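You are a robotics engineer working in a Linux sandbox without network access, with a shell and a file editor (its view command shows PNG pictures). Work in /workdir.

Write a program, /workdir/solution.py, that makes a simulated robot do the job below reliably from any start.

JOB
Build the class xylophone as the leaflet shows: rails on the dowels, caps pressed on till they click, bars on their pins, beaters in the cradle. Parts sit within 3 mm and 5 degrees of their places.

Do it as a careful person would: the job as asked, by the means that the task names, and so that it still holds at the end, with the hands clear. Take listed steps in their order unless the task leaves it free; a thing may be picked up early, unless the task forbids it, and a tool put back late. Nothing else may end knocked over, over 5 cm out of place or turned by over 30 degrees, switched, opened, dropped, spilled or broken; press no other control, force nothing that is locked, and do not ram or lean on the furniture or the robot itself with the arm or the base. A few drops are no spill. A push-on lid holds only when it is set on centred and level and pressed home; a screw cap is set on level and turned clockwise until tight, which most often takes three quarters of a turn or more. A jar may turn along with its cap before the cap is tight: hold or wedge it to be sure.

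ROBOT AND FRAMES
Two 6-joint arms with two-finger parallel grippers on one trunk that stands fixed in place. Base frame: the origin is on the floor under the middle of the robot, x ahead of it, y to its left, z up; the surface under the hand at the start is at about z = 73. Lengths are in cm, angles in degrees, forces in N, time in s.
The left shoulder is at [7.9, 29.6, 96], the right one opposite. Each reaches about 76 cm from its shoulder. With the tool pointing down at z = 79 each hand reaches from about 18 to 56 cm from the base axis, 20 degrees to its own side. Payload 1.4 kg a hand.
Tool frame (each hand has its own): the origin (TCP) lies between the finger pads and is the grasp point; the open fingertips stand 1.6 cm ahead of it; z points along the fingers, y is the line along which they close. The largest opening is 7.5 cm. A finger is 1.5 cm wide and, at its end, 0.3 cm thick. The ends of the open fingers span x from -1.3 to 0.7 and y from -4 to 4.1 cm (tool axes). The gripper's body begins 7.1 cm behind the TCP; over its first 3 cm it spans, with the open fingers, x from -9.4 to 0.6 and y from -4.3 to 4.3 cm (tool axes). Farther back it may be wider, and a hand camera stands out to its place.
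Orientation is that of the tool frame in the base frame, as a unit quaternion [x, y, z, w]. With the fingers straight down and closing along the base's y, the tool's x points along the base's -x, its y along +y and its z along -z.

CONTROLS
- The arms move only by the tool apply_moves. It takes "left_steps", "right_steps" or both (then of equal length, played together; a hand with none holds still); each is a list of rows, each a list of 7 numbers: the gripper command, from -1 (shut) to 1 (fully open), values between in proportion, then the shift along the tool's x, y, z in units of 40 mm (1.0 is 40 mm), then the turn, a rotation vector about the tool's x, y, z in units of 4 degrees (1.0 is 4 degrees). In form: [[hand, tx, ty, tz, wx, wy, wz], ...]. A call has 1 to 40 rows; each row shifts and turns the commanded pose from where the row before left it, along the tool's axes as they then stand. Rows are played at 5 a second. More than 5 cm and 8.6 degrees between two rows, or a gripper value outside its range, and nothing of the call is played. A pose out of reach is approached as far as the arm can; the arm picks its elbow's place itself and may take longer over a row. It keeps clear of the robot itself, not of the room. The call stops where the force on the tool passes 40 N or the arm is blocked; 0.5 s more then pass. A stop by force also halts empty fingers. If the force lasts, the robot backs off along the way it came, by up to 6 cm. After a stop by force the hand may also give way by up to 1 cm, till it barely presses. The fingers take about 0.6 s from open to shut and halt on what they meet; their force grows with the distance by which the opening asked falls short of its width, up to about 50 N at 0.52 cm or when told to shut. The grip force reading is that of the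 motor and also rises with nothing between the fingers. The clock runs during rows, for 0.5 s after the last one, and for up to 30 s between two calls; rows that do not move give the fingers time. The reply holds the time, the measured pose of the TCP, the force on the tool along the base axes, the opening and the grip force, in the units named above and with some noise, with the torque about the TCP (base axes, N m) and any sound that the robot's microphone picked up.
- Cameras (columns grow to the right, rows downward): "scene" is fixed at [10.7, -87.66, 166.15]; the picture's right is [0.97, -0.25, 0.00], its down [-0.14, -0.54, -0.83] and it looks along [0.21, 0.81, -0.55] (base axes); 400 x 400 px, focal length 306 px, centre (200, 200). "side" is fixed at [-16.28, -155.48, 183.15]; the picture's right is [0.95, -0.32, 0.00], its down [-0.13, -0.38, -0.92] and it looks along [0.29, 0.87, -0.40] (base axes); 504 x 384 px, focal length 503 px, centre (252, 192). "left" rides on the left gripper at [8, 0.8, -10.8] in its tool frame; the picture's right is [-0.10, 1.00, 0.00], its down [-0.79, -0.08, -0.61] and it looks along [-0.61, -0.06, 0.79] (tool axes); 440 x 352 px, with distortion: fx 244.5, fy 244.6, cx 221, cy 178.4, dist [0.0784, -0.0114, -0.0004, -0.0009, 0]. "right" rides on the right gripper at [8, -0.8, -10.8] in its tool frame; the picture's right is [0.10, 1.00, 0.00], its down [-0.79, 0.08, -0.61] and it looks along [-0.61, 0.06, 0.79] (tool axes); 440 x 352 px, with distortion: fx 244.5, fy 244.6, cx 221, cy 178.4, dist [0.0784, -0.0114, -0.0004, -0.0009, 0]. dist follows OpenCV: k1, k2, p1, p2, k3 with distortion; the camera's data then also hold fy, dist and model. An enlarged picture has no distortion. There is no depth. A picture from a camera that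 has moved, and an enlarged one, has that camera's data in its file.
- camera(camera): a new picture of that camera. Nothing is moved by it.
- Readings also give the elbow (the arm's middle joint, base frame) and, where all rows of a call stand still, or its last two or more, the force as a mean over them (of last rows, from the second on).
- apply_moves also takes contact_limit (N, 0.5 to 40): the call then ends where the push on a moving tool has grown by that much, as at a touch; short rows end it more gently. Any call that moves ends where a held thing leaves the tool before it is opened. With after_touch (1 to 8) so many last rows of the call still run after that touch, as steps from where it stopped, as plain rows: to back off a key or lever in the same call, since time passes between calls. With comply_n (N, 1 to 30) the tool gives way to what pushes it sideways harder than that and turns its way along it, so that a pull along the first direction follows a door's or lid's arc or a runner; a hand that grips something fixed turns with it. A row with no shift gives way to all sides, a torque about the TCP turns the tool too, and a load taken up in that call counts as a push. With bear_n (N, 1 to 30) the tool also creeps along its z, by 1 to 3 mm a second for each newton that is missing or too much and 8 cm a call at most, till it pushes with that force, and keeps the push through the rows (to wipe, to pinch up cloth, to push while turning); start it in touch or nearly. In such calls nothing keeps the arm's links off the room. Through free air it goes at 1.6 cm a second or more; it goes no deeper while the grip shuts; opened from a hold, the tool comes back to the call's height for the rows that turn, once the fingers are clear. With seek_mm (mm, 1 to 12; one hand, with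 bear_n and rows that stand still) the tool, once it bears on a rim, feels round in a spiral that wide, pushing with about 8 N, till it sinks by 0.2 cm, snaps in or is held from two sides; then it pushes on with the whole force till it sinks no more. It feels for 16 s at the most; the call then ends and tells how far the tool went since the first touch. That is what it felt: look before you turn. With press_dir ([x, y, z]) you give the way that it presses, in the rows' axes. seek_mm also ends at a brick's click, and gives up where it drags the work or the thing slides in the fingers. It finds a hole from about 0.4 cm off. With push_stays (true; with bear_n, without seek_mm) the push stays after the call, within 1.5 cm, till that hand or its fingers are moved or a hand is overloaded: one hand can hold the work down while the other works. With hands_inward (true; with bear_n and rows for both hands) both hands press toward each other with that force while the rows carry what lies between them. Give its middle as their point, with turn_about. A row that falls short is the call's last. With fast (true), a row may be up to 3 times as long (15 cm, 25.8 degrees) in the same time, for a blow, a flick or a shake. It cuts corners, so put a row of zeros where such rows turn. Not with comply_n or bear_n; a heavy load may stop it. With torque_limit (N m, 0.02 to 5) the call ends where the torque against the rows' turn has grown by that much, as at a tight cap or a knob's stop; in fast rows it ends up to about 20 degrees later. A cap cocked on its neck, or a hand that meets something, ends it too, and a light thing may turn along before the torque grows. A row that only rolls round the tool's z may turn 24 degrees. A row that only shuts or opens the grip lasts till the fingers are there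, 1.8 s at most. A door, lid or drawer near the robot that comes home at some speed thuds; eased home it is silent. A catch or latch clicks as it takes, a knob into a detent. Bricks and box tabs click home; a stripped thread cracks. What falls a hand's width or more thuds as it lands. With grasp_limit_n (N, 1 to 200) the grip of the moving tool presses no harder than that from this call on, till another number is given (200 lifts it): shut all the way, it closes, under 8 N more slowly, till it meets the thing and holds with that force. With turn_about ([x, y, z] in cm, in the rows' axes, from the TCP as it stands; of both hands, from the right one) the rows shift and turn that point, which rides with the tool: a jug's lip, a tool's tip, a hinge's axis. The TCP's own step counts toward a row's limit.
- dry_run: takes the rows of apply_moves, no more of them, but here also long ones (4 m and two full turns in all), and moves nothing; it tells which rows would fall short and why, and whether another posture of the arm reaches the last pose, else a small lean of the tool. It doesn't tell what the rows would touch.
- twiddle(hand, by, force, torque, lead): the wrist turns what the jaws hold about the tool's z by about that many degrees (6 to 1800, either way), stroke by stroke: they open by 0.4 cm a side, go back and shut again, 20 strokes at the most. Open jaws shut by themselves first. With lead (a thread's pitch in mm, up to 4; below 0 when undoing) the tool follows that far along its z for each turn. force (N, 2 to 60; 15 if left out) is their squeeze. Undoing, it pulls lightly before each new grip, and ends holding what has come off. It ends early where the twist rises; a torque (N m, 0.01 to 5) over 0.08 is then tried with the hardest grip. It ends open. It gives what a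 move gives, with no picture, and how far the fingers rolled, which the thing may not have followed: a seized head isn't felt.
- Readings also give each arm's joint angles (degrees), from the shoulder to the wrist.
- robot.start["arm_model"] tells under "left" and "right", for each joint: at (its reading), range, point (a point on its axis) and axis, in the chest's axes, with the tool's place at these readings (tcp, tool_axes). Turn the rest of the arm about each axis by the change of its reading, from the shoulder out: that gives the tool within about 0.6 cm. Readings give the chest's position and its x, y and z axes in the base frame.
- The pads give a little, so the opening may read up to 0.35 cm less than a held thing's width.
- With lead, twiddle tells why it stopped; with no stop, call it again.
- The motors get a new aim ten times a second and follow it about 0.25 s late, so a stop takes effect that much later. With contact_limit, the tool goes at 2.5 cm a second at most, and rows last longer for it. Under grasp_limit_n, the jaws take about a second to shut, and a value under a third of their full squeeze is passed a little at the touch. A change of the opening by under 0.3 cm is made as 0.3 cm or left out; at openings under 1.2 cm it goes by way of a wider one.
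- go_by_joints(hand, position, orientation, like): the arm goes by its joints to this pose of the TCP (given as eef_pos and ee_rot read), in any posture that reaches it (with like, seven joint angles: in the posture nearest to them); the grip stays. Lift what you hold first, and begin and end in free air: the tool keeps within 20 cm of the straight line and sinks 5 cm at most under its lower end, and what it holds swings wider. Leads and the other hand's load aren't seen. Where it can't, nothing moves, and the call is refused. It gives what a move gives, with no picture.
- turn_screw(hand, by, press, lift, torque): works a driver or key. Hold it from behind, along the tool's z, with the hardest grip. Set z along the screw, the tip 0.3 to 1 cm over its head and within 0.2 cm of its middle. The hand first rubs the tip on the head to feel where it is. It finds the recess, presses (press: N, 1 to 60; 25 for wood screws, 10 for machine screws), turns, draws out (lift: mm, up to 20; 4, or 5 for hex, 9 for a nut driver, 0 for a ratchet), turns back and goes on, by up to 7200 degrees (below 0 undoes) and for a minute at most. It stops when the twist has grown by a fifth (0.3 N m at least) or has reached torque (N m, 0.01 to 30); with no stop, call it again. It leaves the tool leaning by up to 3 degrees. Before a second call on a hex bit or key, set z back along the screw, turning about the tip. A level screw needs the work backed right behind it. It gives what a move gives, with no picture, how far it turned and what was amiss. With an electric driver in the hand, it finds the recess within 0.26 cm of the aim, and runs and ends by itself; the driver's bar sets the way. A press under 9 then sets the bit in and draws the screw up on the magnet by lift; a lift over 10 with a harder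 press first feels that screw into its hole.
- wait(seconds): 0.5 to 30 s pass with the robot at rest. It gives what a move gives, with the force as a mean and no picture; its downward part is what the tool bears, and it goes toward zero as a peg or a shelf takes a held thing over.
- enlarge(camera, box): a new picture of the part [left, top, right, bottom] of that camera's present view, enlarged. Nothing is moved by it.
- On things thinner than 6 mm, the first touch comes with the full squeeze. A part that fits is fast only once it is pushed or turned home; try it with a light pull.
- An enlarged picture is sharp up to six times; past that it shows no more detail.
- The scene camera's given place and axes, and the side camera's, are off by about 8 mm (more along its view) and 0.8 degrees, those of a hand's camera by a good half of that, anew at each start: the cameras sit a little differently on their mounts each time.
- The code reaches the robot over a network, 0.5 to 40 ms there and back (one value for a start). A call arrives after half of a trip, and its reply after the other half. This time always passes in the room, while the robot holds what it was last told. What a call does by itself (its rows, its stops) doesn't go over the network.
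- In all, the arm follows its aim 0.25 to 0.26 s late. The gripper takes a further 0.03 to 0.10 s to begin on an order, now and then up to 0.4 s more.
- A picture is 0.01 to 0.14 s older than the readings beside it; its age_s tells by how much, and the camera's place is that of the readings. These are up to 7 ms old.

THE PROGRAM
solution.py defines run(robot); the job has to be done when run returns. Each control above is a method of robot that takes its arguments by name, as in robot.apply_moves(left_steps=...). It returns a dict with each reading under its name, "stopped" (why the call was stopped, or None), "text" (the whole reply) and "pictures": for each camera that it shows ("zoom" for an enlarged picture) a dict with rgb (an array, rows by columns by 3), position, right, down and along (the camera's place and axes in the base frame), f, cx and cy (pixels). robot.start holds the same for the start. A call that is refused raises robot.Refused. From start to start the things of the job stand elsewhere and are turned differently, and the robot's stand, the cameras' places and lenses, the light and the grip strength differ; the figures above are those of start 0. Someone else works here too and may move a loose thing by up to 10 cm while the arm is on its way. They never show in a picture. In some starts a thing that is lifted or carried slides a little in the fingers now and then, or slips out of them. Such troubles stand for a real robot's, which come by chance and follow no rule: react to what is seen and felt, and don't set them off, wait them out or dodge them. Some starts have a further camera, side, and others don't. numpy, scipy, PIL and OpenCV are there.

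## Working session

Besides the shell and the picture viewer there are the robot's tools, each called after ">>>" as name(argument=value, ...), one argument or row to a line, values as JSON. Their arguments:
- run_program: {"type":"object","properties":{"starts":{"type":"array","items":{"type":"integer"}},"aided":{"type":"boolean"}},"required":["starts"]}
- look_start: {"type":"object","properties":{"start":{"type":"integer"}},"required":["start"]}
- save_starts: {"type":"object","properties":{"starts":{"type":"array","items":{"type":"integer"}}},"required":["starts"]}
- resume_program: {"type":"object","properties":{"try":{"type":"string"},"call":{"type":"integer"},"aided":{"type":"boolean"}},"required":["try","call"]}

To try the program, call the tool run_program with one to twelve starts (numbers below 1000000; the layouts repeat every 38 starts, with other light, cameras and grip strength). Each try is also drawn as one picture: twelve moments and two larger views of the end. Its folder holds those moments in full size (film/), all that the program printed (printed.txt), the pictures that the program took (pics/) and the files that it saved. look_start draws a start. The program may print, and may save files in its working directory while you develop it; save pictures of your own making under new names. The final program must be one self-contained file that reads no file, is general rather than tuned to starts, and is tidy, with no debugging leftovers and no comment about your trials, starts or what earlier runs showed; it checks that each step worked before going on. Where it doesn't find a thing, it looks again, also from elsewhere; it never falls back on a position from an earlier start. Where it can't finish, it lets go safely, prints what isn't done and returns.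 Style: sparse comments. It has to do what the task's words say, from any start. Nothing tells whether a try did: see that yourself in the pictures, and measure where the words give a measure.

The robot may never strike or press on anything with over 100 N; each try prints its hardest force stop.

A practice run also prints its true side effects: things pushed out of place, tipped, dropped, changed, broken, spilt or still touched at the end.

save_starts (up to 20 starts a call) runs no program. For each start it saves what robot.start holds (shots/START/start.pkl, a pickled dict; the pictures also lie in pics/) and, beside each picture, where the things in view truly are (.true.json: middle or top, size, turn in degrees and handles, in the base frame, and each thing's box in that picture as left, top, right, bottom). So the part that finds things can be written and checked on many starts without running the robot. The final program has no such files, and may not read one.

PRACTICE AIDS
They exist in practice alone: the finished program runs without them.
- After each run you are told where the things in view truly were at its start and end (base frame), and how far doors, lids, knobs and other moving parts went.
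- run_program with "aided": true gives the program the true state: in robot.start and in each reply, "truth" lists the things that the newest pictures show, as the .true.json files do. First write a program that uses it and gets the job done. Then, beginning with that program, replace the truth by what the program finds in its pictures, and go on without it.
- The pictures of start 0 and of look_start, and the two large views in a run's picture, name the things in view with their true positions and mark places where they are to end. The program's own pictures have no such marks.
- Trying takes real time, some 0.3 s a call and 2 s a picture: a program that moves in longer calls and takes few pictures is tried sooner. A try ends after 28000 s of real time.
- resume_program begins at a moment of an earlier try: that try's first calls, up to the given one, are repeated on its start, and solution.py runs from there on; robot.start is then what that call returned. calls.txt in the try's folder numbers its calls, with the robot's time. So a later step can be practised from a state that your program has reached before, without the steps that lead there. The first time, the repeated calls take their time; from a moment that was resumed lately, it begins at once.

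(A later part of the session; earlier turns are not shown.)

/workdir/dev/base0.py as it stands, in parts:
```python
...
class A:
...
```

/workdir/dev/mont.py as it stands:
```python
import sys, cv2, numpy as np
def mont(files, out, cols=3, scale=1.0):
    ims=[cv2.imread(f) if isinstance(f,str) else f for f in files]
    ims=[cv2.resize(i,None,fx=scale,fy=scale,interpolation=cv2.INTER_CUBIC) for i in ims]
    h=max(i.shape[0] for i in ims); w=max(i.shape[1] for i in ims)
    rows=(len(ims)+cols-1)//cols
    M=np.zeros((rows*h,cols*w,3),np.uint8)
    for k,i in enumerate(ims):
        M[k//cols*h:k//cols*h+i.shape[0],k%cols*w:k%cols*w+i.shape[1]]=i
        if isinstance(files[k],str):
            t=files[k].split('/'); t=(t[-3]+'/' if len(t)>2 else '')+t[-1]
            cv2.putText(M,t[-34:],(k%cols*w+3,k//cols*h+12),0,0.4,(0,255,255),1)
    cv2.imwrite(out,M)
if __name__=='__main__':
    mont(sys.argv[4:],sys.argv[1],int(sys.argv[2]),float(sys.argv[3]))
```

>>> run_program(
  starts=[10],
  aided=true,
)

```text
start 10: the program ran to its end; ended at 24 s after 58 calls; force stops 0; side effects: none; picture: runs/006_start10/film.png
truly, at the start (base frame, cm): pinned felt rail middle [20.3, -1.0, 75.7], turned -90.0 degrees; pinned felt rail middle [24.3, -1.0, 75.7], turned -90.0 degrees; red note bar middle [41.7, -26.6, 74.7], turned -90.0 degrees; orange note bar middle [41.7, 29.5, 74.7], turned -90.0 degrees; yellow note bar middle [41.7, -36.4, 74.7], turned -90.0 degrees; green note bar middle [41.7, 19.7, 74.7], turned -90.0 degrees; teal note bar middle [41.7, -21.7, 74.7], turned -90.0 degrees; blue note bar middle [41.7, 34.4, 74.7], turned -90.0 degrees; purple note bar middle [41.7, -31.5, 74.7], turned -90.0 degrees; pink note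 bar middle [41.7, 24.6, 74.7], turned -90.0 degrees; xylophone beater middle [39.9, 39.2, 76.1], turned 91.0 degrees; xylophone beater middle [39.8, -41.2, 76.1], turned 91.0 degrees; black dowel cap middle [30.3, 33.5, 75.0], turned 170.0 degrees; black dowel cap middle [31.0, -36.8, 75.0], turned -164.0 degrees; xylophone sound box middle [38.9, -1.0, 77.3], turned -90.0 degrees; xylophone work board middle [34.6, -1.0, 74.8], turned -90.0 degrees
truly, at the end (base frame, cm): pinned felt rail middle [20.3, -1.0, 75.7], turned -90.0 degrees; pinned felt rail middle [24.3, -1.0, 75.7], turned -90.0 degrees; red note bar middle [41.7, -26.6, 74.7], turned -90.0 degrees; orange note bar middle [41.7, 29.5, 74.7], turned -90.0 degrees; yellow note bar middle [41.7, -36.4, 74.7], turned -90.0 degrees; green note bar middle [41.7, 19.7, 74.7], turned -90.0 degrees; teal note bar middle [41.7, -21.7, 74.7], turned -90.0 degrees; blue note bar middle [41.7, 34.4, 74.7], turned -90.0 degrees; purple note bar middle [41.7, -31.5, 74.7], turned -90.0 degrees; pink note bar middle [41.7, 24.6, 74.7], turned -90.0 degrees; xylophone beater middle [39.9, 39.2, 76.1], turned 91.0 degrees; xylophone beater middle [39.8, -41.2, 76.1], turned 91.0 degrees; black dowel cap middle [31.0, -36.8, 75.0], turned -164.0 degrees; xylophone sound box middle [38.9, -1.0, 77.3], turned -90.0 degrees; xylophone work board middle [34.6, -1.0, 74.8], turned -90.0 degrees; purple jack plug middle [54.0, 27.2, 73.6], turned -180.0 degrees
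 right t=7.9 [38.5  -5.59 97.18] [ 0.8  -0.34  0.34] err [-1.5  -4.59  0.18] F [-8.9 -6.  -4.3] q [33.3 40.9  0.  50.8 87.6 89.5 33. ] gap 7.49
 right t=9.6 [32.61 -5.42 91.68] [0.   0.92 0.23] err [-1.39 -4.42 -0.32] F [4.8 3.1 1.8] q [38.2 29.2  0.  82.3 69.1 89.4 37.9] gap 7.49
 right t=11.9 [ 42.06 -18.61  88.14] [ 0.23 -0.11 -0.46] err [-1.94 -4.61  0.14] F [-5.8 -0.9 -0.7] q [15.6 35.4  0.  80.6 63.8 89.8 16. ] gap 7.49
 right t=14.2 [30.35 -5.47 85.89] [0.11 0.46 0.23] err [-1.65 -4.47 -0.11] F [3.  1.9 0.7] q [40.3 28.3  0.  97.3 54.7 89.6 40.1] gap 7.49
 right t=18.8 [ 38.13 -37.5   90.12] [-0.23  0.11 -0.23] err [-1.87 -4.5   0.12] F [-7.8  1.1 -0.5] q [-11.5  24.2   0.   93.2  62.7  90.2 -11.3] gap 7.49
 left t=23.2 [43.72 11.99 88.25] [-0.23 -0.11  0.23] err [-0.28 -0.01  0.25] F [-7.5  2.1 -1.1] q [23.1 44.8  0.  64.4 70.5 89.9 23.3] gap 7.49
```

```bash
cd /workdir; d=$(ls -d runs/* | tail -1); ls $d $d/pics/*.png | tr '\n' ' '; python3 dev/mont.py tmp/a.png 3 1.5 $(ls $d/pics/*zoom.png | head -6);  python3 dev/mont.py tmp/b.png 3 1.4 $(ls $d/pics/*right.png $d/pics/*left.png | grep -v 000_)
```

```text
runs/006_start10/pics/000_left.png runs/006_start10/pics/000_right.png runs/006_start10/pics/000_scene.png runs/006_start10/pics/000_side.png runs/006_start10/pics/003_zoom.png runs/006_start10/pics/004_zoom.png runs/006_start10/pics/005_zoom.png runs/006_start10/pics/006_zoom.png runs/006_start10/pics/007_zoom.png runs/006_start10/pics/008_zoom.png runs/006_start10/pics/011_right.png runs/006_start10/pics/012_zoom.png runs/006_start10/pics/013_zoom.png runs/006_start10/pics/014_zoom.png runs/006_start10/pics/015_zoom.png runs/006_start10/pics/016_zoom.png runs/006_start10/pics/017_zoom.png runs/006_start10/pics/019_right.png runs/006_start10/pics/020_zoom.png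 runs/006_start10/pics/021_zoom.png runs/006_start10/pics/022_zoom.png runs/006_start10/pics/023_zoom.png runs/006_start10/pics/024_zoom.png runs/006_start10/pics/025_zoom.png runs/006_start10/pics/027_right.png runs/006_start10/pics/028_zoom.png runs/006_start10/pics/029_zoom.png runs/006_start10/pics/030_zoom.png runs/006_start10/pics/031_zoom.png runs/006_start10/pics/032_zoom.png runs/006_start10/pics/033_zoom.png runs/006_start10/pics/036_right.png runs/006_start10/pics/037_zoom.png runs/006_start10/pics/038_zoom.png runs/006_start10/pics/039_zoom.png runs/006_start10/pics/040_zoom.png runs/006_start10/pics/041_zoom.png runs/006_start10/pics/042_zoom.png runs/006_start10/pics/045_right.png runs/006_start10/pics/046_zoom.png runs/006_start10/pics/047_zoom.png runs/006_start10/pics/048_zoom.png runs/006_start10/pics/049_zoom.png runs/006_start10/pics/050_zoom.png runs/006_start10/pics/051_zoom.png runs/006_start10/pics/055_left.png runs/006_start10/pics/056_zoom.png runs/006_start10/pics/057_zoom.png runs/006_start10/pics/058_zoom.png runs/006_start10/pics/059_zoom.png runs/006_start10/pics/060_zoom.png runs/006_start10/pics/061_zoom.png  runs/006_start10: calls.txt film film.png pics printed.txt solution.py survey.pkl 
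```

View /workdir/tmp/a.png

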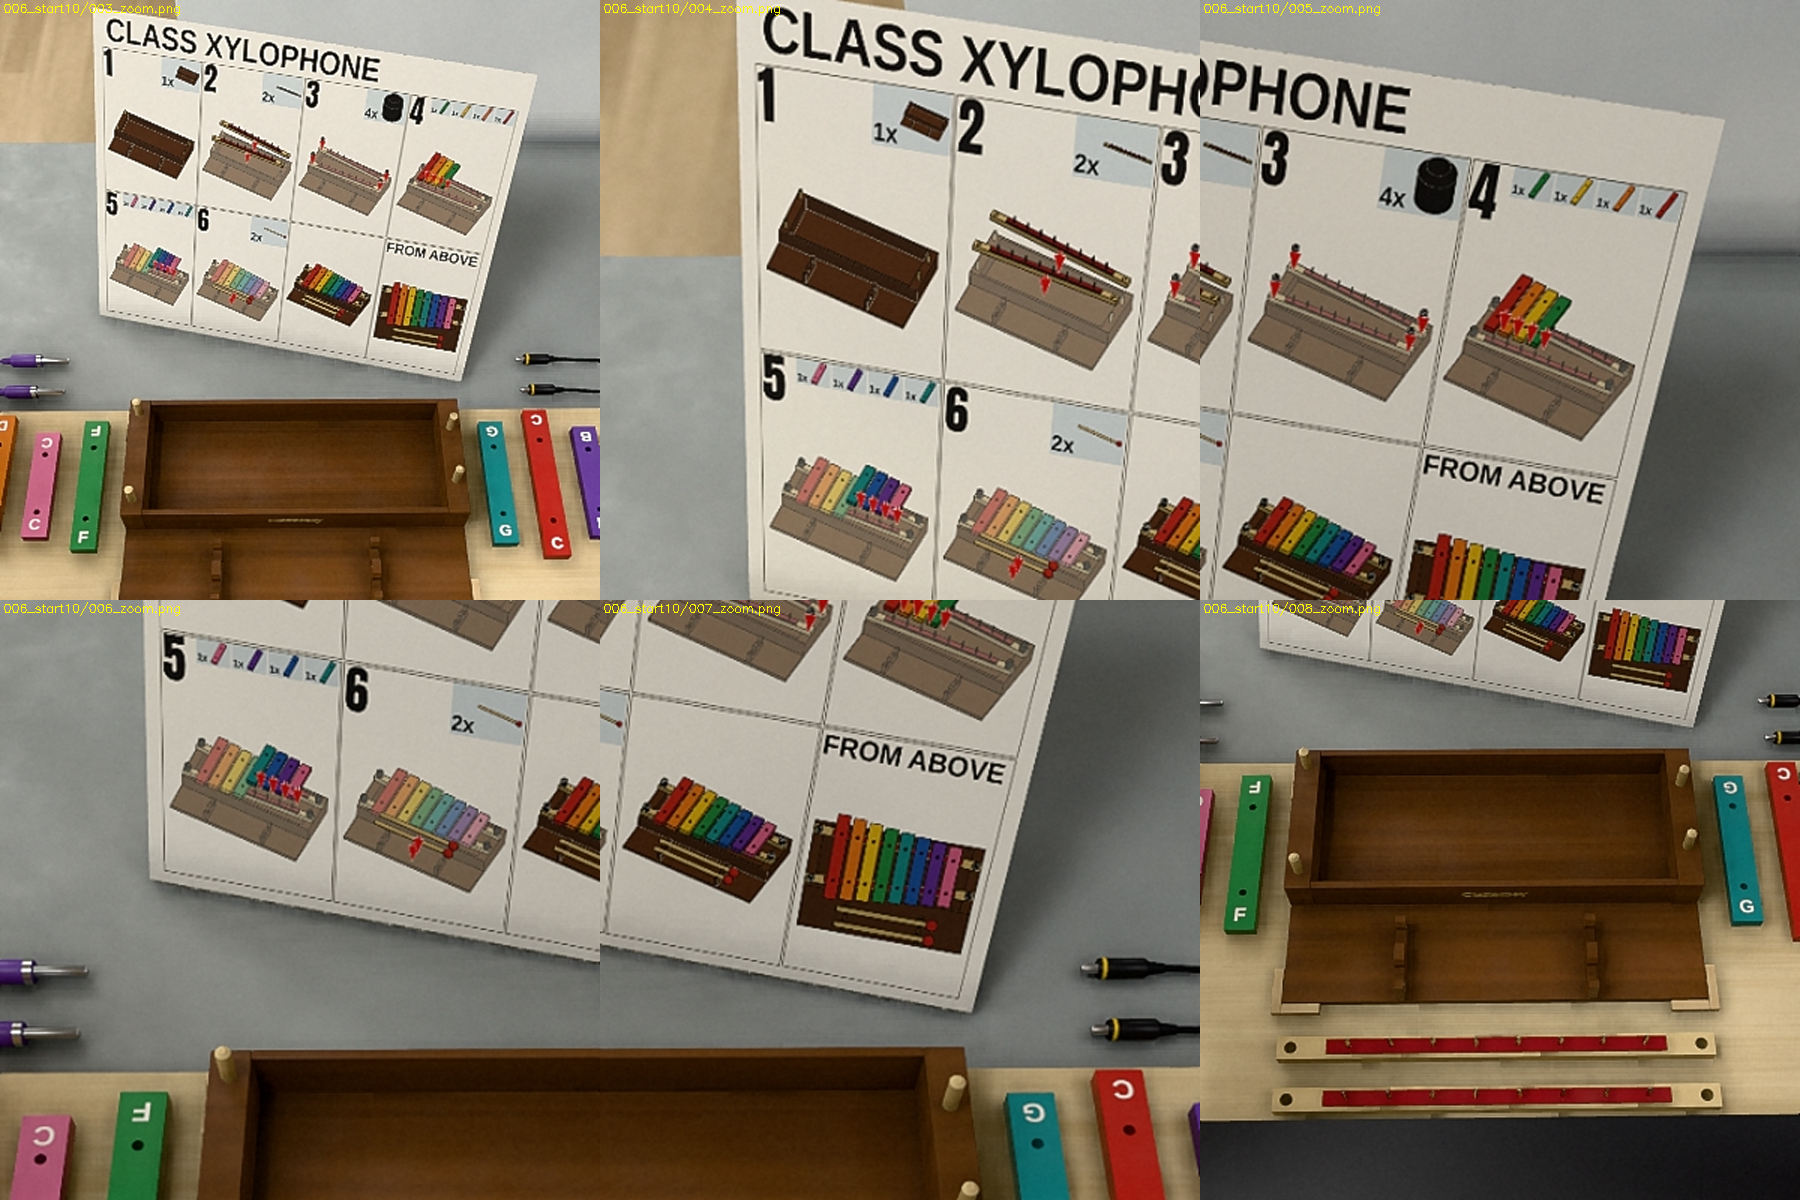

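View /workdir/tmp/b.png

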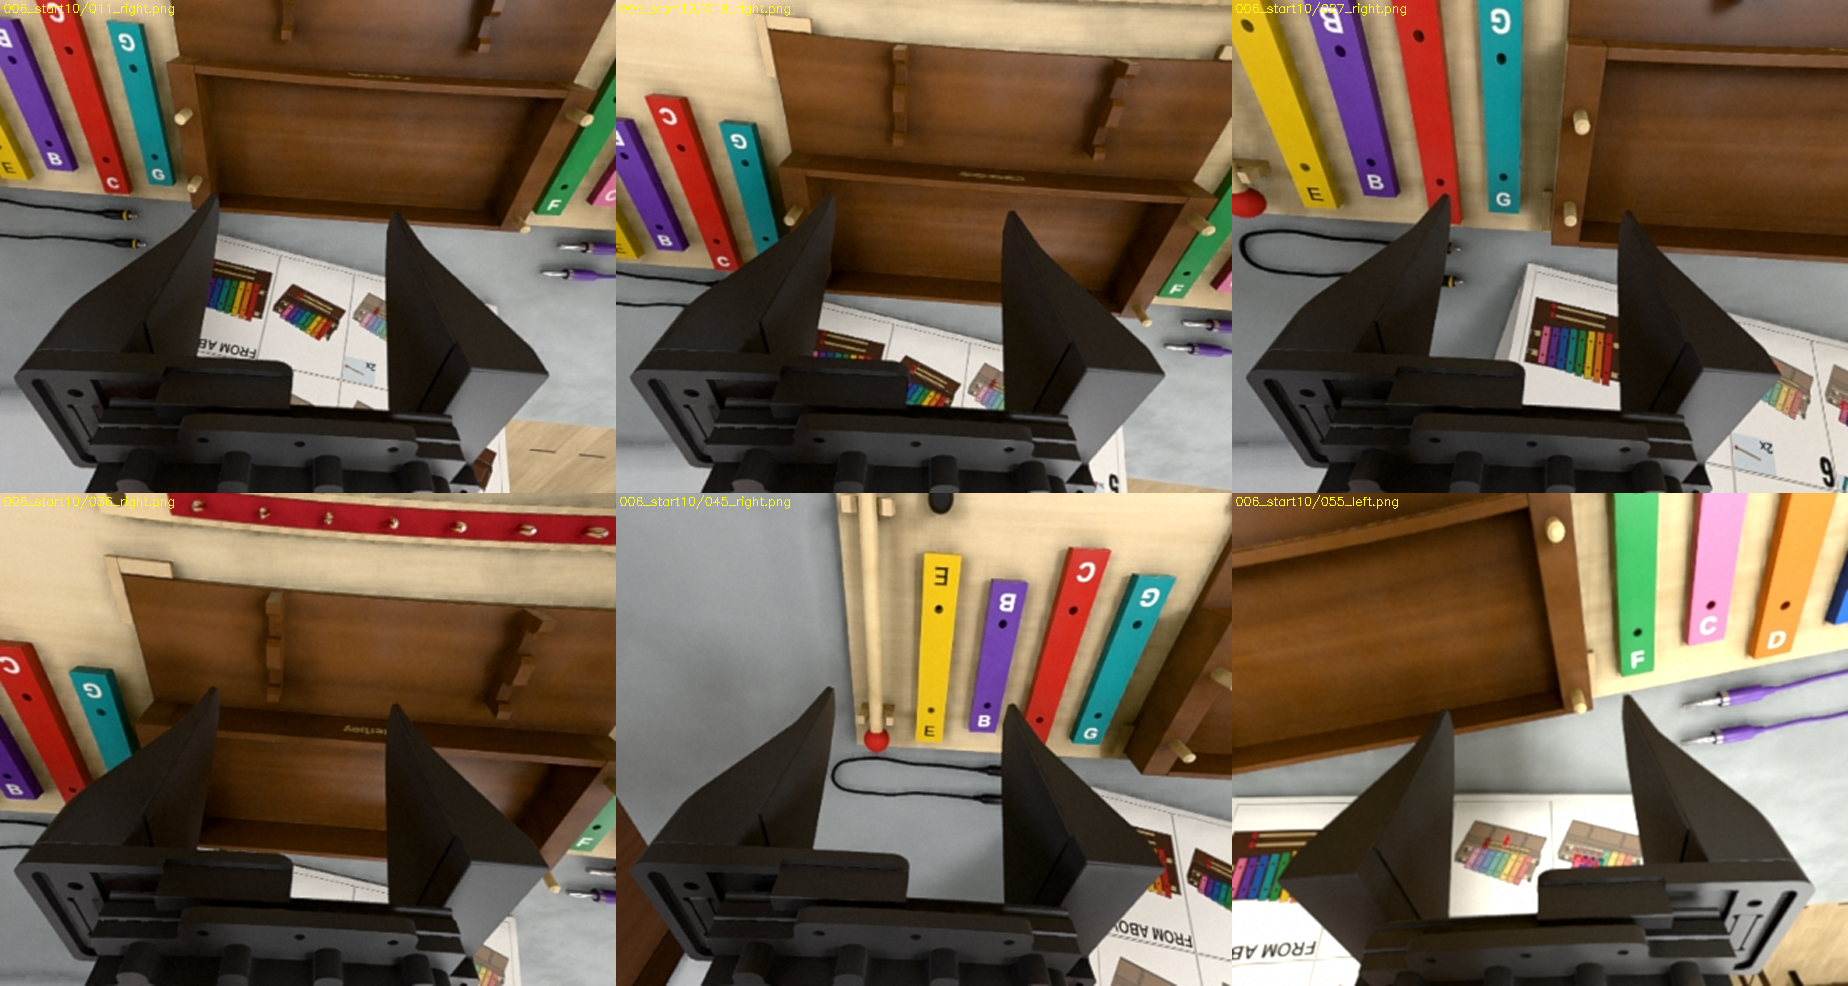

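```bash
cd /workdir; d=runs/006_start10; python3 dev/mont.py tmp/a.png 3 1.4 $d/pics/0{28,29,30,31,32,33}_zoom.png $d/pics/0{37,38,39}_zoom.png;  python3 dev/mont.py tmp/b.png 3 1.4 $d/pics/0{46,47,48,49,50,51}_zoom.png $d/pics/0{57,58,60}_zoom.png
```

```text
(no output)
```

View /workdir/tmp/a.png

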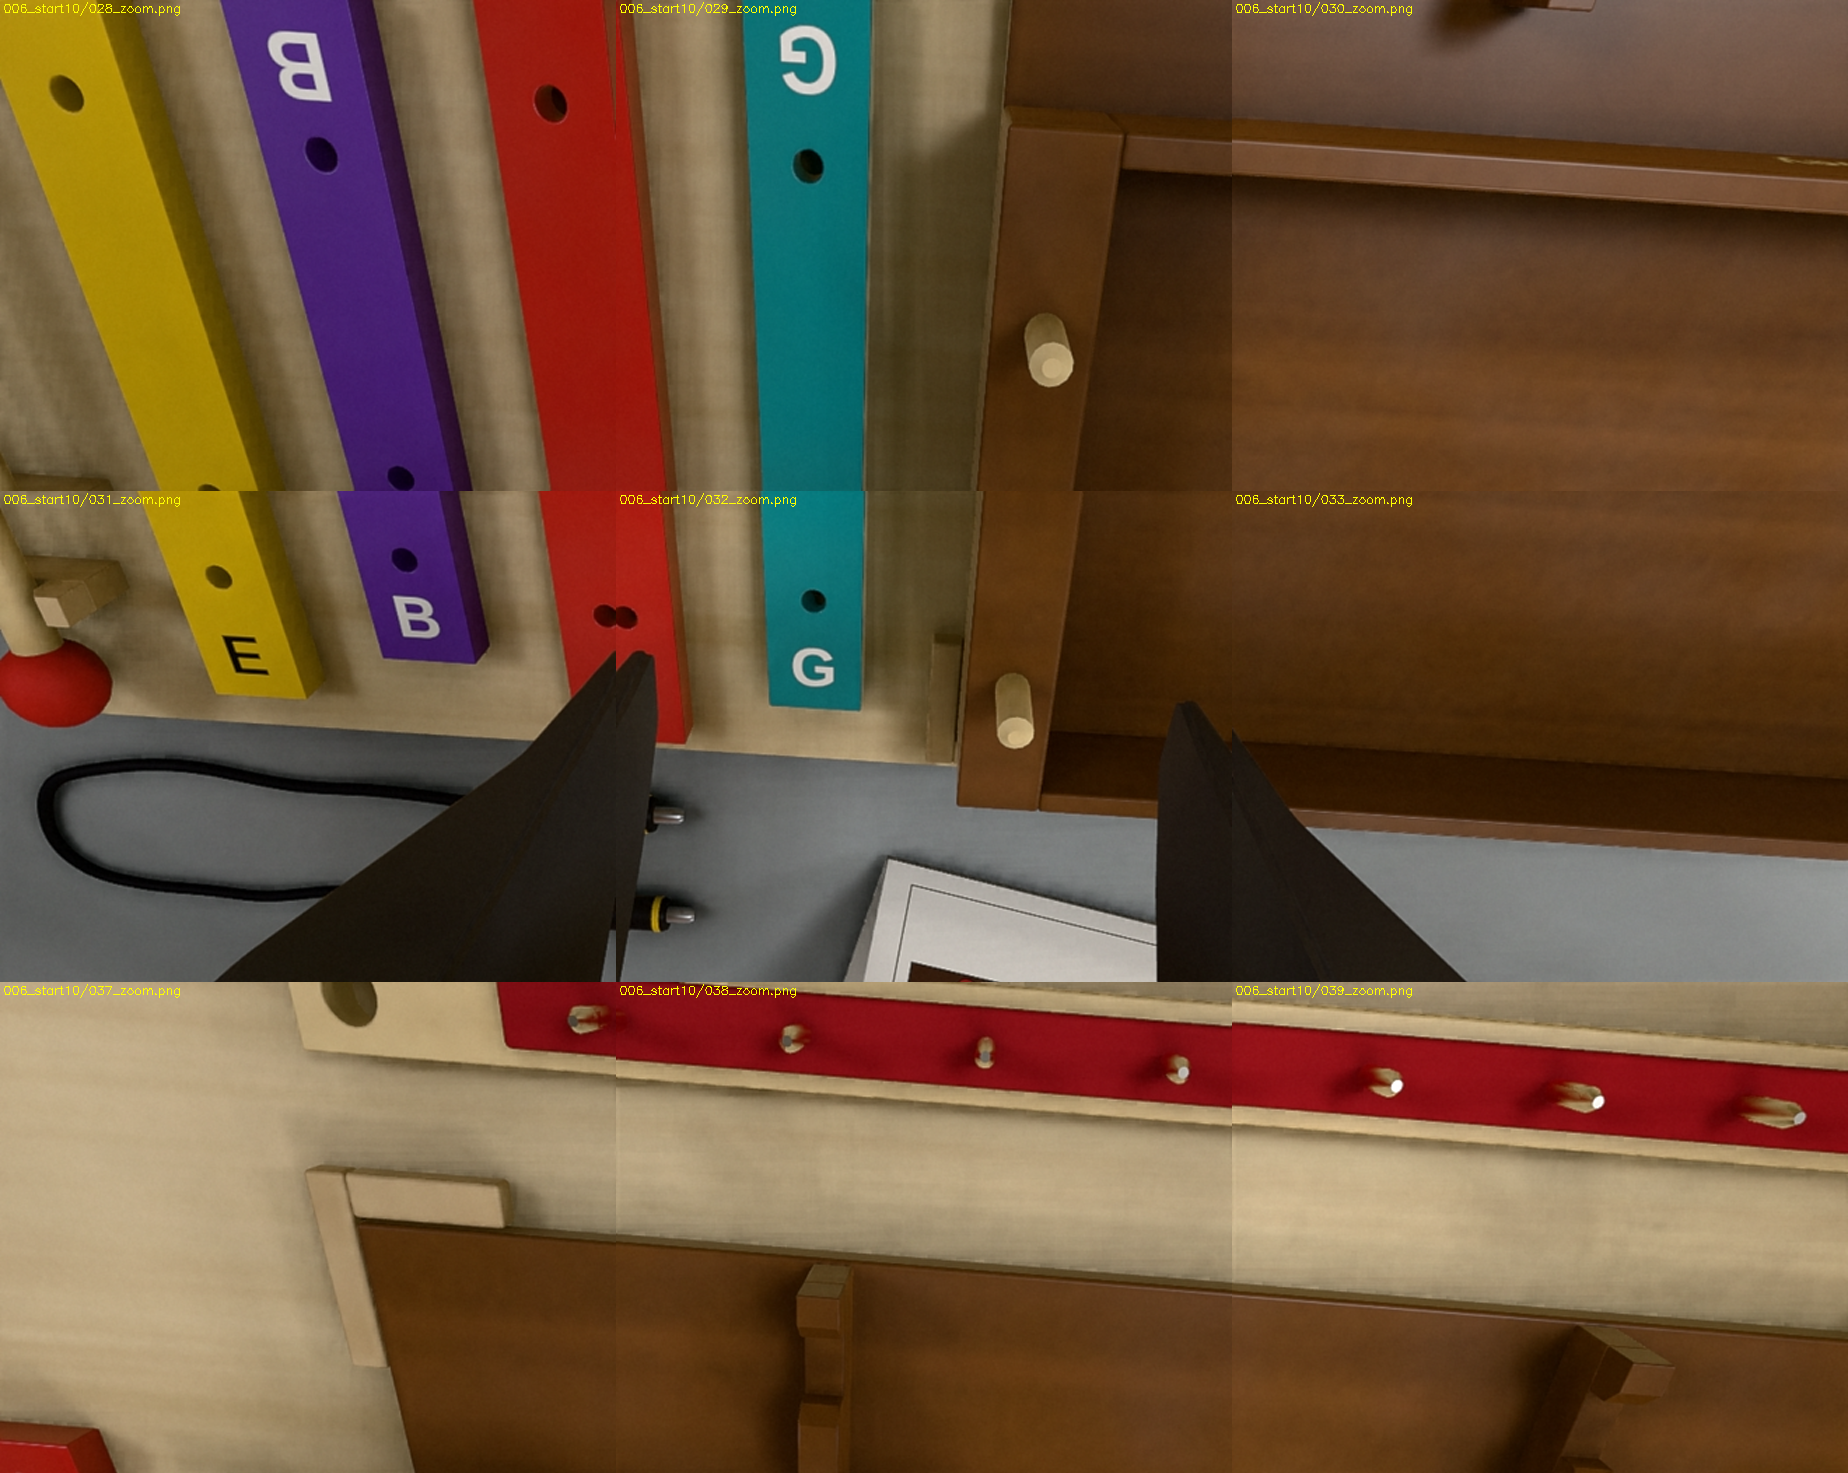

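View /workdir/tmp/b.png

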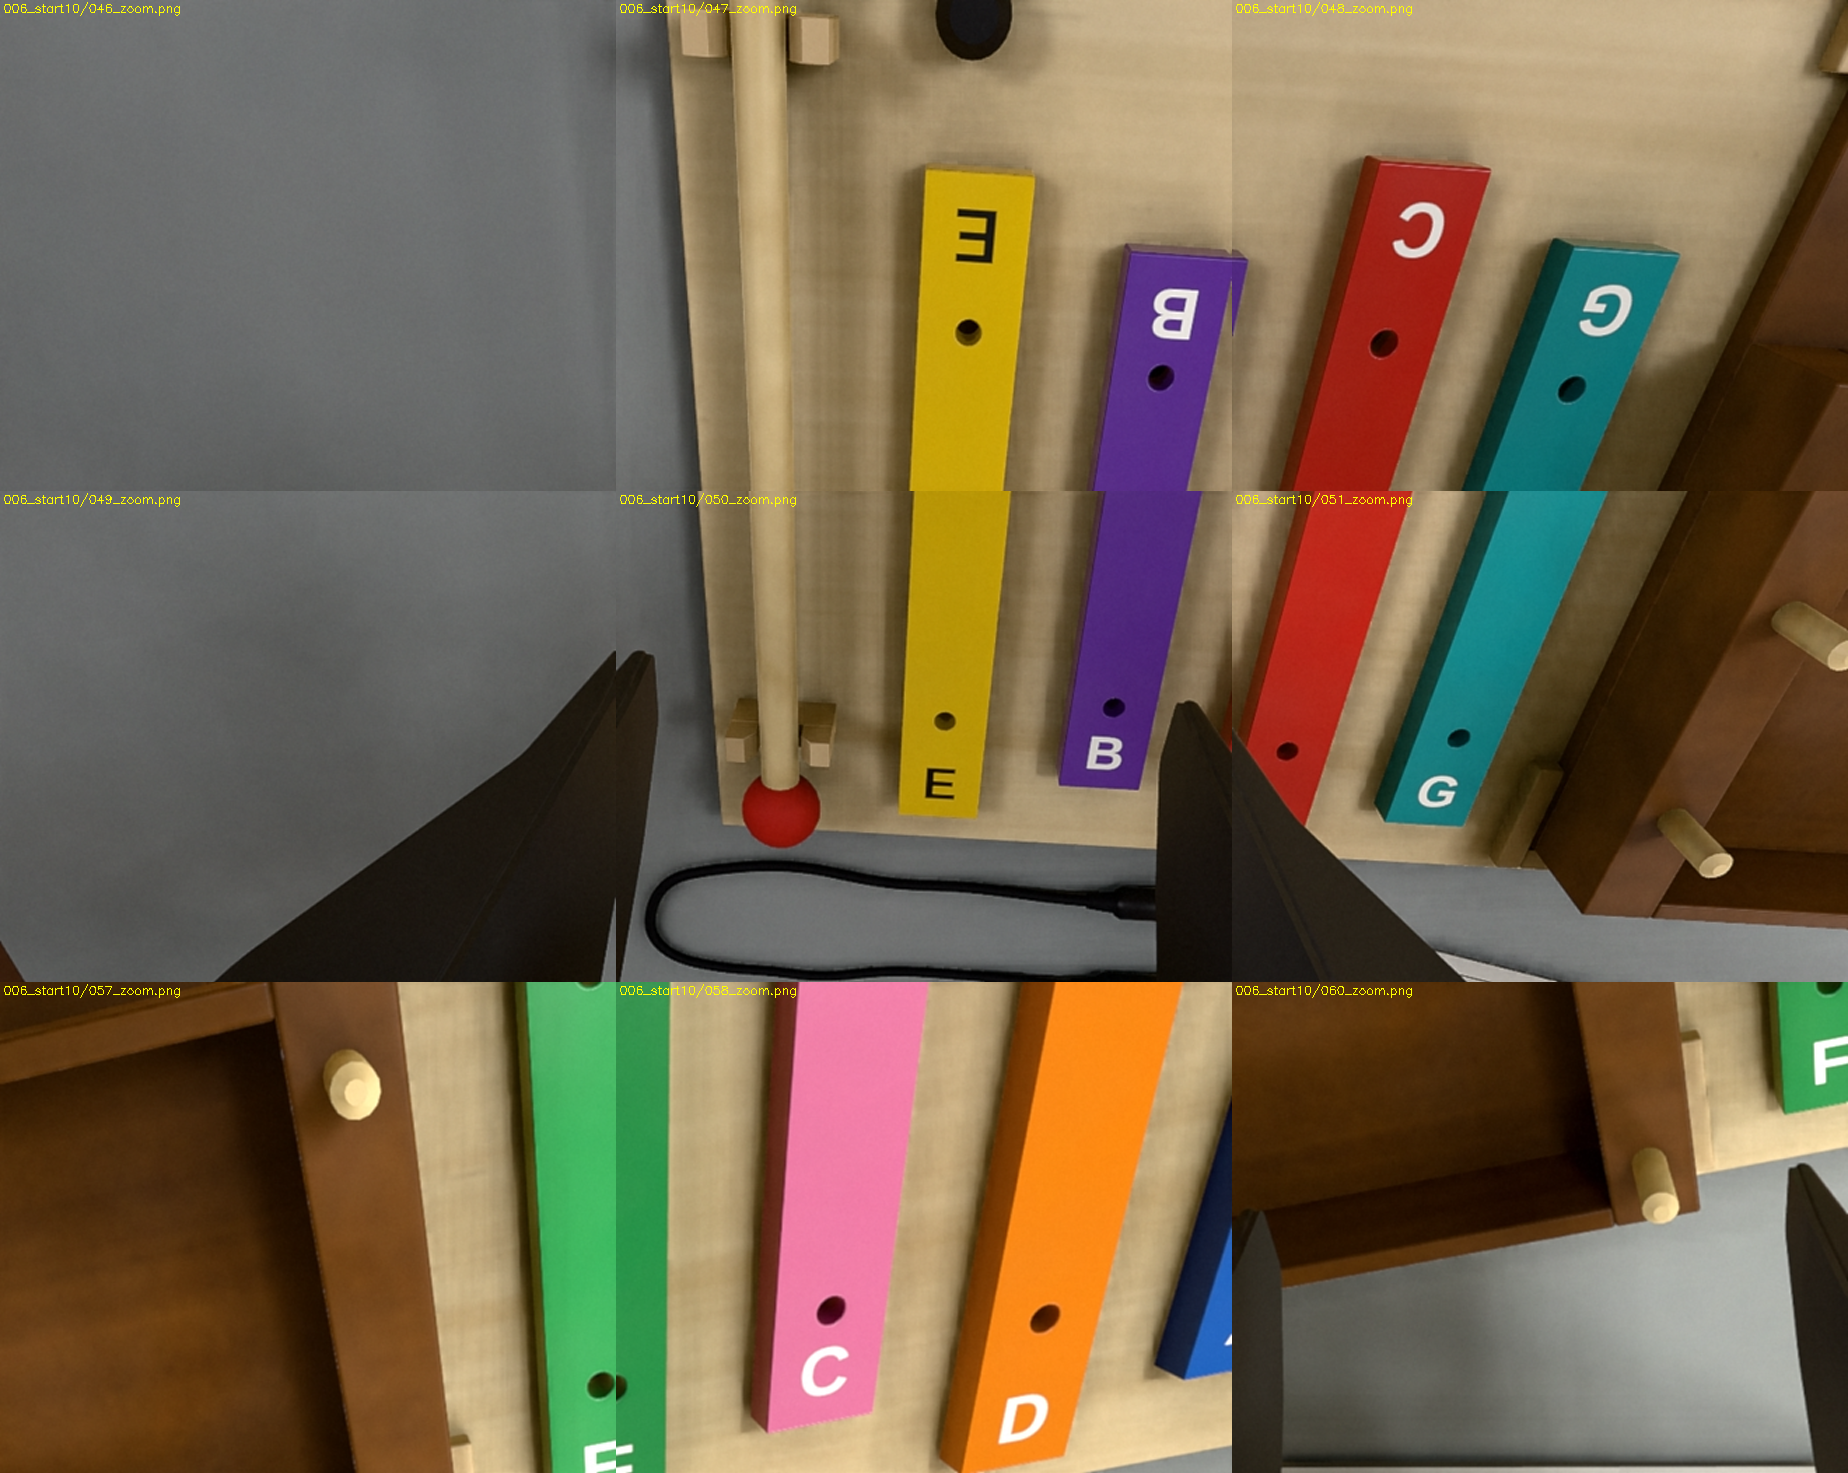

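```bash
cd /workdir; mkdir -p src; cat > src/a_kin.py <<'E'
"""Builds the class xylophone: rails, caps, bars, beaters. Lengths in cm, angles in radians."""
import itertools

import cv2
import numpy as np
from scipy import ndimage
from scipy.spatial.transform import Rotation

DEG = np.pi / 180
X, Y, Z = np.eye(3)


# ---------------------------------------------------------------- poses

def rot(v):
    return cv2.Rodrigues(np.asarray(v, float))[0]


def rotvec(R):
    return Rotation.from_matrix(R[:3, :3]).as_rotvec()


def pose(p=(0, 0, 0), R=None):
    T = np.eye(4)
    T[:3, 3] = p
    if R is not None:
        T[:3, :3] = R
    return T


def inv(T):
    return pose(-T[:3, :3].T @ T[:3, 3], T[:3, :3].T)


def apply(T, P):
    return np.asarray(P, float) @ T[:3, :3].T + T[:3, 3]


def flat(x, y, z, yaw=0.0):
    return pose((x, y, z), rot(Z * yaw))


def shifted(T, d):
    return pose(T[:3, 3] + d, T[:3, :3])


def nudged(T, d):
    """T shifted by d[:3] and turned about its own origin by d[3:], both in the outer axes."""
    return pose(T[:3, 3] + d[:3], rot(d[3:]) @ T[:3, :3])


def diff(A, B):
    """The d with nudged(B, d) == A."""
    return np.r_[A[:3, 3] - B[:3, 3], rotvec(A[:3, :3] @ B[:3, :3].T)]


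def yaw_of(T):
    return np.arctan2(T[1, 0], T[0, 0])


def wrap(a, period=2 * np.pi):
    return (a + period / 2) % period - period / 2


def unit(v):
    return v / np.maximum(np.linalg.norm(v, axis=-1, keepdims=True), 1e-12)


def tool(p, yaw=0.0, pitch=0.0):
    """Fingers down, leaning ahead by pitch, the whole turned by yaw; they close level."""
    return pose(p, rot(Z * yaw) @ rot(-Y * pitch) @ np.diag([-1.0, 1, -1]))


# ---------------------------------------------------------------- arm kinematics

UPPER, FORE, BEND, WRIST = 26.4, np.hypot(24.5, 6), np.arctan2(6, 24.5), 7.4
TCP = np.array([4.4, 0, 16.63])
Q_LOW = np.array([-148, -88, -88, -88, -88, -118]) * DEG
Q_HIGH = np.array([148, 118, 85, 88, 88, 118]) * DEG


def fk(side, q, axes=False):
    """Tool pose of the arm on this side (+1 left); with axes also each joint's point and axis."""
    p, R, points, dirs = np.array([6.0, 30.0 * side, 96.0]), np.eye(3), [], []
    for angle, axis, link in zip(q, (Z, Y, Y, Y, -Z, X), ((2, 0, 0), (0, 0, UPPER), (24.5, 0, 6),
                                                        (WRIST, 0, 0), (0, 0, 0), (TCP[2], 0, -TCP[0]))):
        points.append(p)
        dirs.append(R @ axis)
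        R = R @ rot(axis * angle)
        p = p + R @ link
    T = pose(p, R @ np.array([[0, 0, 1.0], [0, 1, 0], [-1, 0, 0]]))
    return (T, np.array(points), np.array(dirs)) if axes else T


def jacobian(side, q):
    T, points, dirs = fk(side, q, True)
    return np.vstack([np.cross(dirs, T[:3, 3] - points).T, dirs.T])


def ik(side, T):
    """Joint angles for a tool pose, or None beyond the arm's length."""
    w = apply(T, -TCP) - (6, 30 * side, 96)
    swing = np.arctan2(w[1], w[0])
    R = rot(-Z * swing) @ T[:3, :3]
    dip, turn = np.arctan2(-R[2, 2], R[0, 2]), -np.arcsin(np.clip(R[1, 2], -1, 1))
    y = (rot(Y * dip) @ rot(-Z * turn)).T @ R[:, 1]
    r, h = np.hypot(w[0], w[1]) - 2 - WRIST * np.cos(dip), w[2] + WRIST * np.sin(dip)
    c = (r * r + h * h - UPPER ** 2 - FORE ** 2) / (2 * UPPER * FORE)
    if abs(c) > 1:
        return None
    bend = np.arccos(c)
    shoulder = np.arctan2(r, h) - np.arctan2(FORE * np.sin(bend), UPPER + FORE * c)
    elbow = bend - np.pi / 2 + BEND
    return np.array([swing, shoulder, elbow, dip - shoulder - elbow, turn, np.arctan2(y[2], y[1])])


def slack(side, T):
    """How far (radians) the joints stay from their ends, and the elbow from straight; below 0 out of reach."""
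    q = ik(side, T)
    if q is None:
        return -1.0
    return min((q - Q_LOW).min(), (Q_HIGH - q).min(), q[2] + np.pi / 2 - BEND - 12 * DEG)
E
cat > dev/t1.py <<'E'
import sys,pickle; sys.path.insert(0,'/workdir/src')
from a_kin import *
np.set_printoptions(precision=2,suppress=True,linewidth=170)
for P in pickle.load(open('runs/006_start10/survey.pkl','rb'))[::7]:
    s=1 if P['hand']=='left' else -1
    T=pose(P['p'],P['R']); q=ik(s,T); print(q/DEG,P['q'],diff(fk(s,q),T))
    C=pose(P['position'],np.array([P['right'],P['down'],P['along']]).T)
    print('   cam in tool',(inv(T)@C)[:3].ravel().round(4).tolist())
def minpitch(side,p,yaw=None):
    for th in range(0,70):
        y=yaw if yaw is not None else np.arctan2(p[1]-30*side,p[0]-6)
        if slack(side,tool(p,y,th*DEG))>2*DEG: return th
    return -1
for bx in (43.9,48.9,53.9):
  for by in (-16,-11,-6,-1,4):
    print(bx,by,'far rail',[minpitch(s,(bx+8.8,by,82),0) for s in (1,-1)],
      'caps',[[minpitch(s,(bx+x,by+y,82)) for s in (1,-1)] for x,y in ((9.7,15.7),(7.9,-15.7))],
      'bars L',[minpitch(1,(bx+3,by+y,82),0) for y in (np.arange(8)-3.5)*-3.24],'R',[minpitch(-1,(bx+3,by+y,82),0) for y in (np.arange(8)-3.5)*-3.24])
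E
python3 dev/t1.py
```

```text
[ 33.33  40.91 -39.23  87.6   -0.48  32.99] [33.3 40.9  0.  50.8 87.6 89.5 33. ] [-0. -0.  0. -0.  0. -0.]
   cam in tool [0.0975, -0.7875, -0.6087, 7.9807, 0.9952, 0.0765, 0.0606, -0.7813, -0.0012, -0.6116, 0.7911, -10.7904]
[38.19 29.22 -7.71 69.21 -0.57 37.95] [38.2 29.2  0.  82.3 69.1 89.4 37.9] [ 0. -0.  0.  0. -0. -0.]
   cam in tool [0.098, -0.7868, -0.6093, 7.9669, 0.9952, 0.0764, 0.0612, -0.7885, -0.0016, -0.6124, 0.7906, -10.7939]
[15.6  35.41 -9.44 63.85 -0.19 16.06] [15.6 35.4  0.  80.6 63.8 89.8 16. ] [-0. -0.  0.  0. -0. -0.]
   cam in tool [0.0999, -0.7875, -0.6081, 7.9921, 0.9949, 0.0785, 0.0617, -0.8008, -0.0008, -0.6112, 0.7915, -10.8092]
[40.32 28.26  7.3  54.71 -0.38 40.09] [40.3 28.3  0.  97.3 54.7 89.6 40.1] [-0. -0.  0.  0. -0.  0.]
   cam in tool [0.0981, -0.7878, -0.6081, 7.9701, 0.9952, 0.077, 0.061, -0.7966, -0.0012, -0.6112, 0.7915, -10.8182]
[-11.52  24.17   3.22  62.68   0.25 -11.29] [-11.5  24.2   0.   93.2  62.7  90.2 -11.3] [ 0.  0.  0.  0.  0. -0.]
   cam in tool [0.0979, -0.7871, -0.6092, 7.9686, 0.9951, 0.0767, 0.0608, -0.7951, -0.0011, -0.6121, 0.7908, -10.8111]
[-23.07  44.83 -25.54  70.51   0.17 -23.3 ] [23.1 44.8  0.  64.4 70.5 89.9 23.3] [-0.  0.  0.  0.  0. -0.]
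   cam in tool [-0.0963, -0.7875, -0.6088, 8.0551, 0.9954, -0.0773, -0.0575, 0.7788, -0.0017, -0.6115, 0.7913, -10.8893]
43.9 -16 far rail [57, 2] caps [[21, 20], [-1, 0]] bars L [15, 22, 30, 39, 50, 63, -1, -1] R [0, 0, 0, 0, 0, 0, 0, 0]
43.9 -11 far rail [42, 6] caps [[15, 26], [64, 0]] bars L [6, 12, 18, 26, 34, 44, 56, 69] R [7, 2, 0, 0, 0, 0, 0, 0]
43.9 -6 far rail [31, 12] caps [[10, 34], [52, 0]] bars L [0, 3, 9, 15, 22, 30, 39, 49] R [17, 10, 5, 0, 0, 0, 0, 0]
43.9 -1 far rail [22, 19] caps [[6, 42], [42, 0]] bars L [0, 0, 1, 6, 11, 18, 25, 34] R [28, 20, 14, 8, 2, 0, 0, 0]
43.9 4 far rail [14, 27] caps [[3, 51], [34, 4]] bars L [0, 0, 0, 0, 3, 8, 14, 21] R [42, 33, 25, 17, 11, 5, 0, 0]
48.9 -16 far rail [69, 14] caps [[31, 30], [-1, 8]] bars L [26, 33, 41, 50, 60, -1, -1, -1] R [12, 8, 4, 2, 0, 0, 0, 0]
48.9 -11 far rail [53, 18] caps [[25, 36], [-1, 8]] bars L [18, 23, 29, 37, 45, 54, 66, -1] R [19, 14, 10, 6, 3, 1, 0, 0]
48.9 -6 far rail [42, 23] caps [[21, 43], [63, 9]] bars L [11, 15, 20, 26, 33, 40, 49, 59] R [28, 22, 17, 12, 8, 5, 2, 0]
48.9 -1 far rail [33, 30] caps [[17, 52], [52, 12]] bars L [5, 9, 13, 17, 23, 29, 36, 44] R [39, 31, 25, 19, 14, 10, 6, 3]
48.9 4 far rail [26, 38] caps [[14, 62], [43, 15]] bars L [1, 3, 7, 10, 15, 20, 25, 32] R [53, 43, 35, 28, 22, 17, 12, 8]
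53.9 -16 far rail [-1, 26] caps [[41, 41], [-1, 19]] bars L [37, 44, 52, 61, -1, -1, -1, -1] R [23, 19, 16, 14, 11, 10, 9, 8]
53.9 -11 far rail [67, 29] caps [[36, 47], [-1, 20]] bars L [29, 34, 40, 47, 56, 66, -1, -1] R [30, 25, 21, 18, 15, 12, 11, 9]
53.9 -6 far rail [54, 35] caps [[32, 54], [-1, 21]] bars L [22, 26, 31, 37, 43, 51, 60, -1] R [39, 33, 28, 23, 20, 16, 14, 12]
53.9 -1 far rail [44, 41] caps [[28, 65], [64, 23]] bars L [17, 20, 24, 29, 34, 40, 47, 55] R [50, 42, 36, 30, 26, 22, 18, 15]
53.9 4 far rail [37, 50] caps [[26, -1], [54, 26]] bars L [13, 15, 18, 22, 26, 31, 36, 43] R [64, 54, 46, 39, 33, 28, 24, 20]
```

```bash
cd /workdir; cat > dev/base1.py <<'E'
import pickle
np.set_printoptions(precision=2,suppress=True,linewidth=170)
class A:
    def __init__(s,robot,h):
        s.robot=robot;s.h=h;s.side=1 if h=='left' else -1;s.take(robot.start);s.cmd=s.T.copy();s.g=1.0 if s.gap>7 else -1
        s.log=[];s.moves=[]
    def take(s,r):
        s.r=r;s.T=pose(r[s.h+'_eef_pos'],Rotation.from_quat(r[s.h+'_ee_rot']).as_matrix());s.q=ik(s.side,s.T);s.gap=r[s.h+'_finger_gap'];s.F=np.array(r[s.h+'_ft_force'])
    def row(s,T):
        D=inv(s.cmd)@T;s.cmd=T
        return [float(s.g),*map(float,D[:3,3]/4),*map(float,rotvec(D)/DEG/4)]
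    def play(s,Ts,hold=1,**k):
        Ts=list(Ts)+[Ts[-1]]*hold
        for i in range(0,len(Ts),40):
            rows=[s.row(T) for T in Ts[i:i+40]]
            r=s.robot.apply_moves(**{s.h+'_steps':rows},**k);s.take(r)
            s.moves.append(dict(cmd=s.cmd,T=s.T,r={k:v for k,v in r.items() if k not in('pictures','text')},n=len(rows)))
            if r['stopped']:
                print('stopped',r['stopped']);s.cmd=s.T.copy();break
            if 'short' in r['text']: print('SHORT',r['text'][:300])
        return r
    def goq(s,q,step=3.,**k):
        q0=ik(s.side,s.cmd);n=1
        while True:
            Ts=[fk(s.side,q0+(q-q0)*i/n) for i in range(n+1)]
            d=[diff(a,b) for a,b in zip(Ts[1:],Ts)]
            if max(max(np.linalg.norm(x[:3])/step,np.linalg.norm(x[3:])/DEG/7) for x in d)<=1: break
            n+=1
        return s.play(Ts[1:],**k)
    def go(s,T,**k):
        if slack(s.side,T)<1*DEG: print('unreachable',T[:3,3]);return None
        return s.goq(ik(s.side,T),**k)
    def line(s,T,step=2.,**k):
        d=diff(T,s.cmd);n=int(max(1,np.ceil(np.linalg.norm(d[:3])/step),np.ceil(np.linalg.norm(d[3:])/DEG/7)))
        return s.play([nudged(s.cmd,d*i/n) for i in range(1,n+1)],**k)
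    def grip(s,g,**k):
        s.g=g;return s.play([s.cmd],hold=0,**k)
    def show(s,tag=''):
        print(tag,s.h,'t=%.1f'%s.r['time'],s.T[:3,3],'err',(s.q-ik(s.side,s.cmd))/DEG,'F',s.F,'gap',s.gap)
    def pic(s,box=(0,0,440,352),tag='',cam=None):
        r=s.robot.enlarge(camera=cam or s.h,box=[float(b) for b in box])
        P=dict(r['pictures']['zoom']);P.update(hand=s.h,cam=cam or s.h,T=s.T,q=s.q,gap=s.gap,box=box,tag=tag,truth=r.get('truth'),cmd=s.cmd)
        s.log.append(P);return P
    def fixed(s,cam,P,half,tag=''):
        c=s.robot.start['pictures'][cam];d=np.array(P)-c['position'];z=d@c['along'];u=c['cx']+c['f']*d@c['right']/z;v=c['cy']+c['f']*d@c['down']/z;r=c['f']*half/z
        return s.pic([u-r,v-r,u+r,v+r],tag,cam)
E
cat src/a_kin.py dev/base1.py > solution.py; cat >> solution.py <<'E'
def run(robot):
    R=A(robot,'right');L=A(robot,'left')
    bx,by=43.9,-1
    L.go(tool([28,38,97]));R.go(tool([30,-38,92]))
    for yaw in (0,90):
        R.go(tool([30,-42,90],yaw*DEG*-1)); R.fixed('scene',R.T[:3,3]+[0,0,6],13,'hand')
    R.go(tool([30,-38,92]))
    for a in (R,L):
      for g in (1,0,-.33,-1):
        a.grip(g);a.grip(g);a.pic(tag='finger')
        w=45+25*(g+1)
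        a.pic([220-w,100,220+w,100+1.6*w],'finger')
      a.grip(1)
    def tiles(a,tag,n=2):
        a.show();a.pic(tag=tag)
        for y in range(n):
            for x in range(n): a.pic([x*440/n,y*352/n*.7,(x+1)*440/n,(y*.7+1)*352/n],tag)
    k=0
    for a in (R,L):
      s=a.side
      for (x,y,z,yaw,th) in [(0,4,97,0,0),(0,8,91,0,15),(2,10,88,-20,30),(-6,6,90,-40,0),(-2,16,90,-80,0),(0,8,88,-90,15),(2,15,86,-30,25),(-6,0,86,-10,10),(-12,2,90,0,0),(-4,22,94,0,0),(4,-4,90,-25,35),(-9,5,84,-90,10),(-14,10,90,-45,0)]:
        T=tool([bx+x,by+y*s,z],yaw*s*DEG,th*DEG)
        if a.go(T) is not None: tiles(a,'box%d'%k); k+=1
      a.go(tool([28,38*s,95]))
    R.go(tool([50,-18,88],0,15*DEG))
    R.pic(tag='leaf')
    for x in (130,200,270): 
        for y in (60,110,160,210): R.pic([x,y,x+76,y+61],'leaf')
    rng=np.random.default_rng(0)
    for a in (R,):
      for T in (tool([40,-25,88],0,10*DEG),tool([58,-22,88],0,25*DEG)):
        a.go(T);q=ik(a.side,T);a.moves.append('id')
        for i in range(40):
            a.goq(q+rng.normal(size=6)*DEG*(1.5 if i<25 else .4),hold=1)
    pickle.dump(dict(pics=R.log+L.log,R=R.moves,L=L.moves),open('survey.pkl','wb'))
E
```

```text
(no output)
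```

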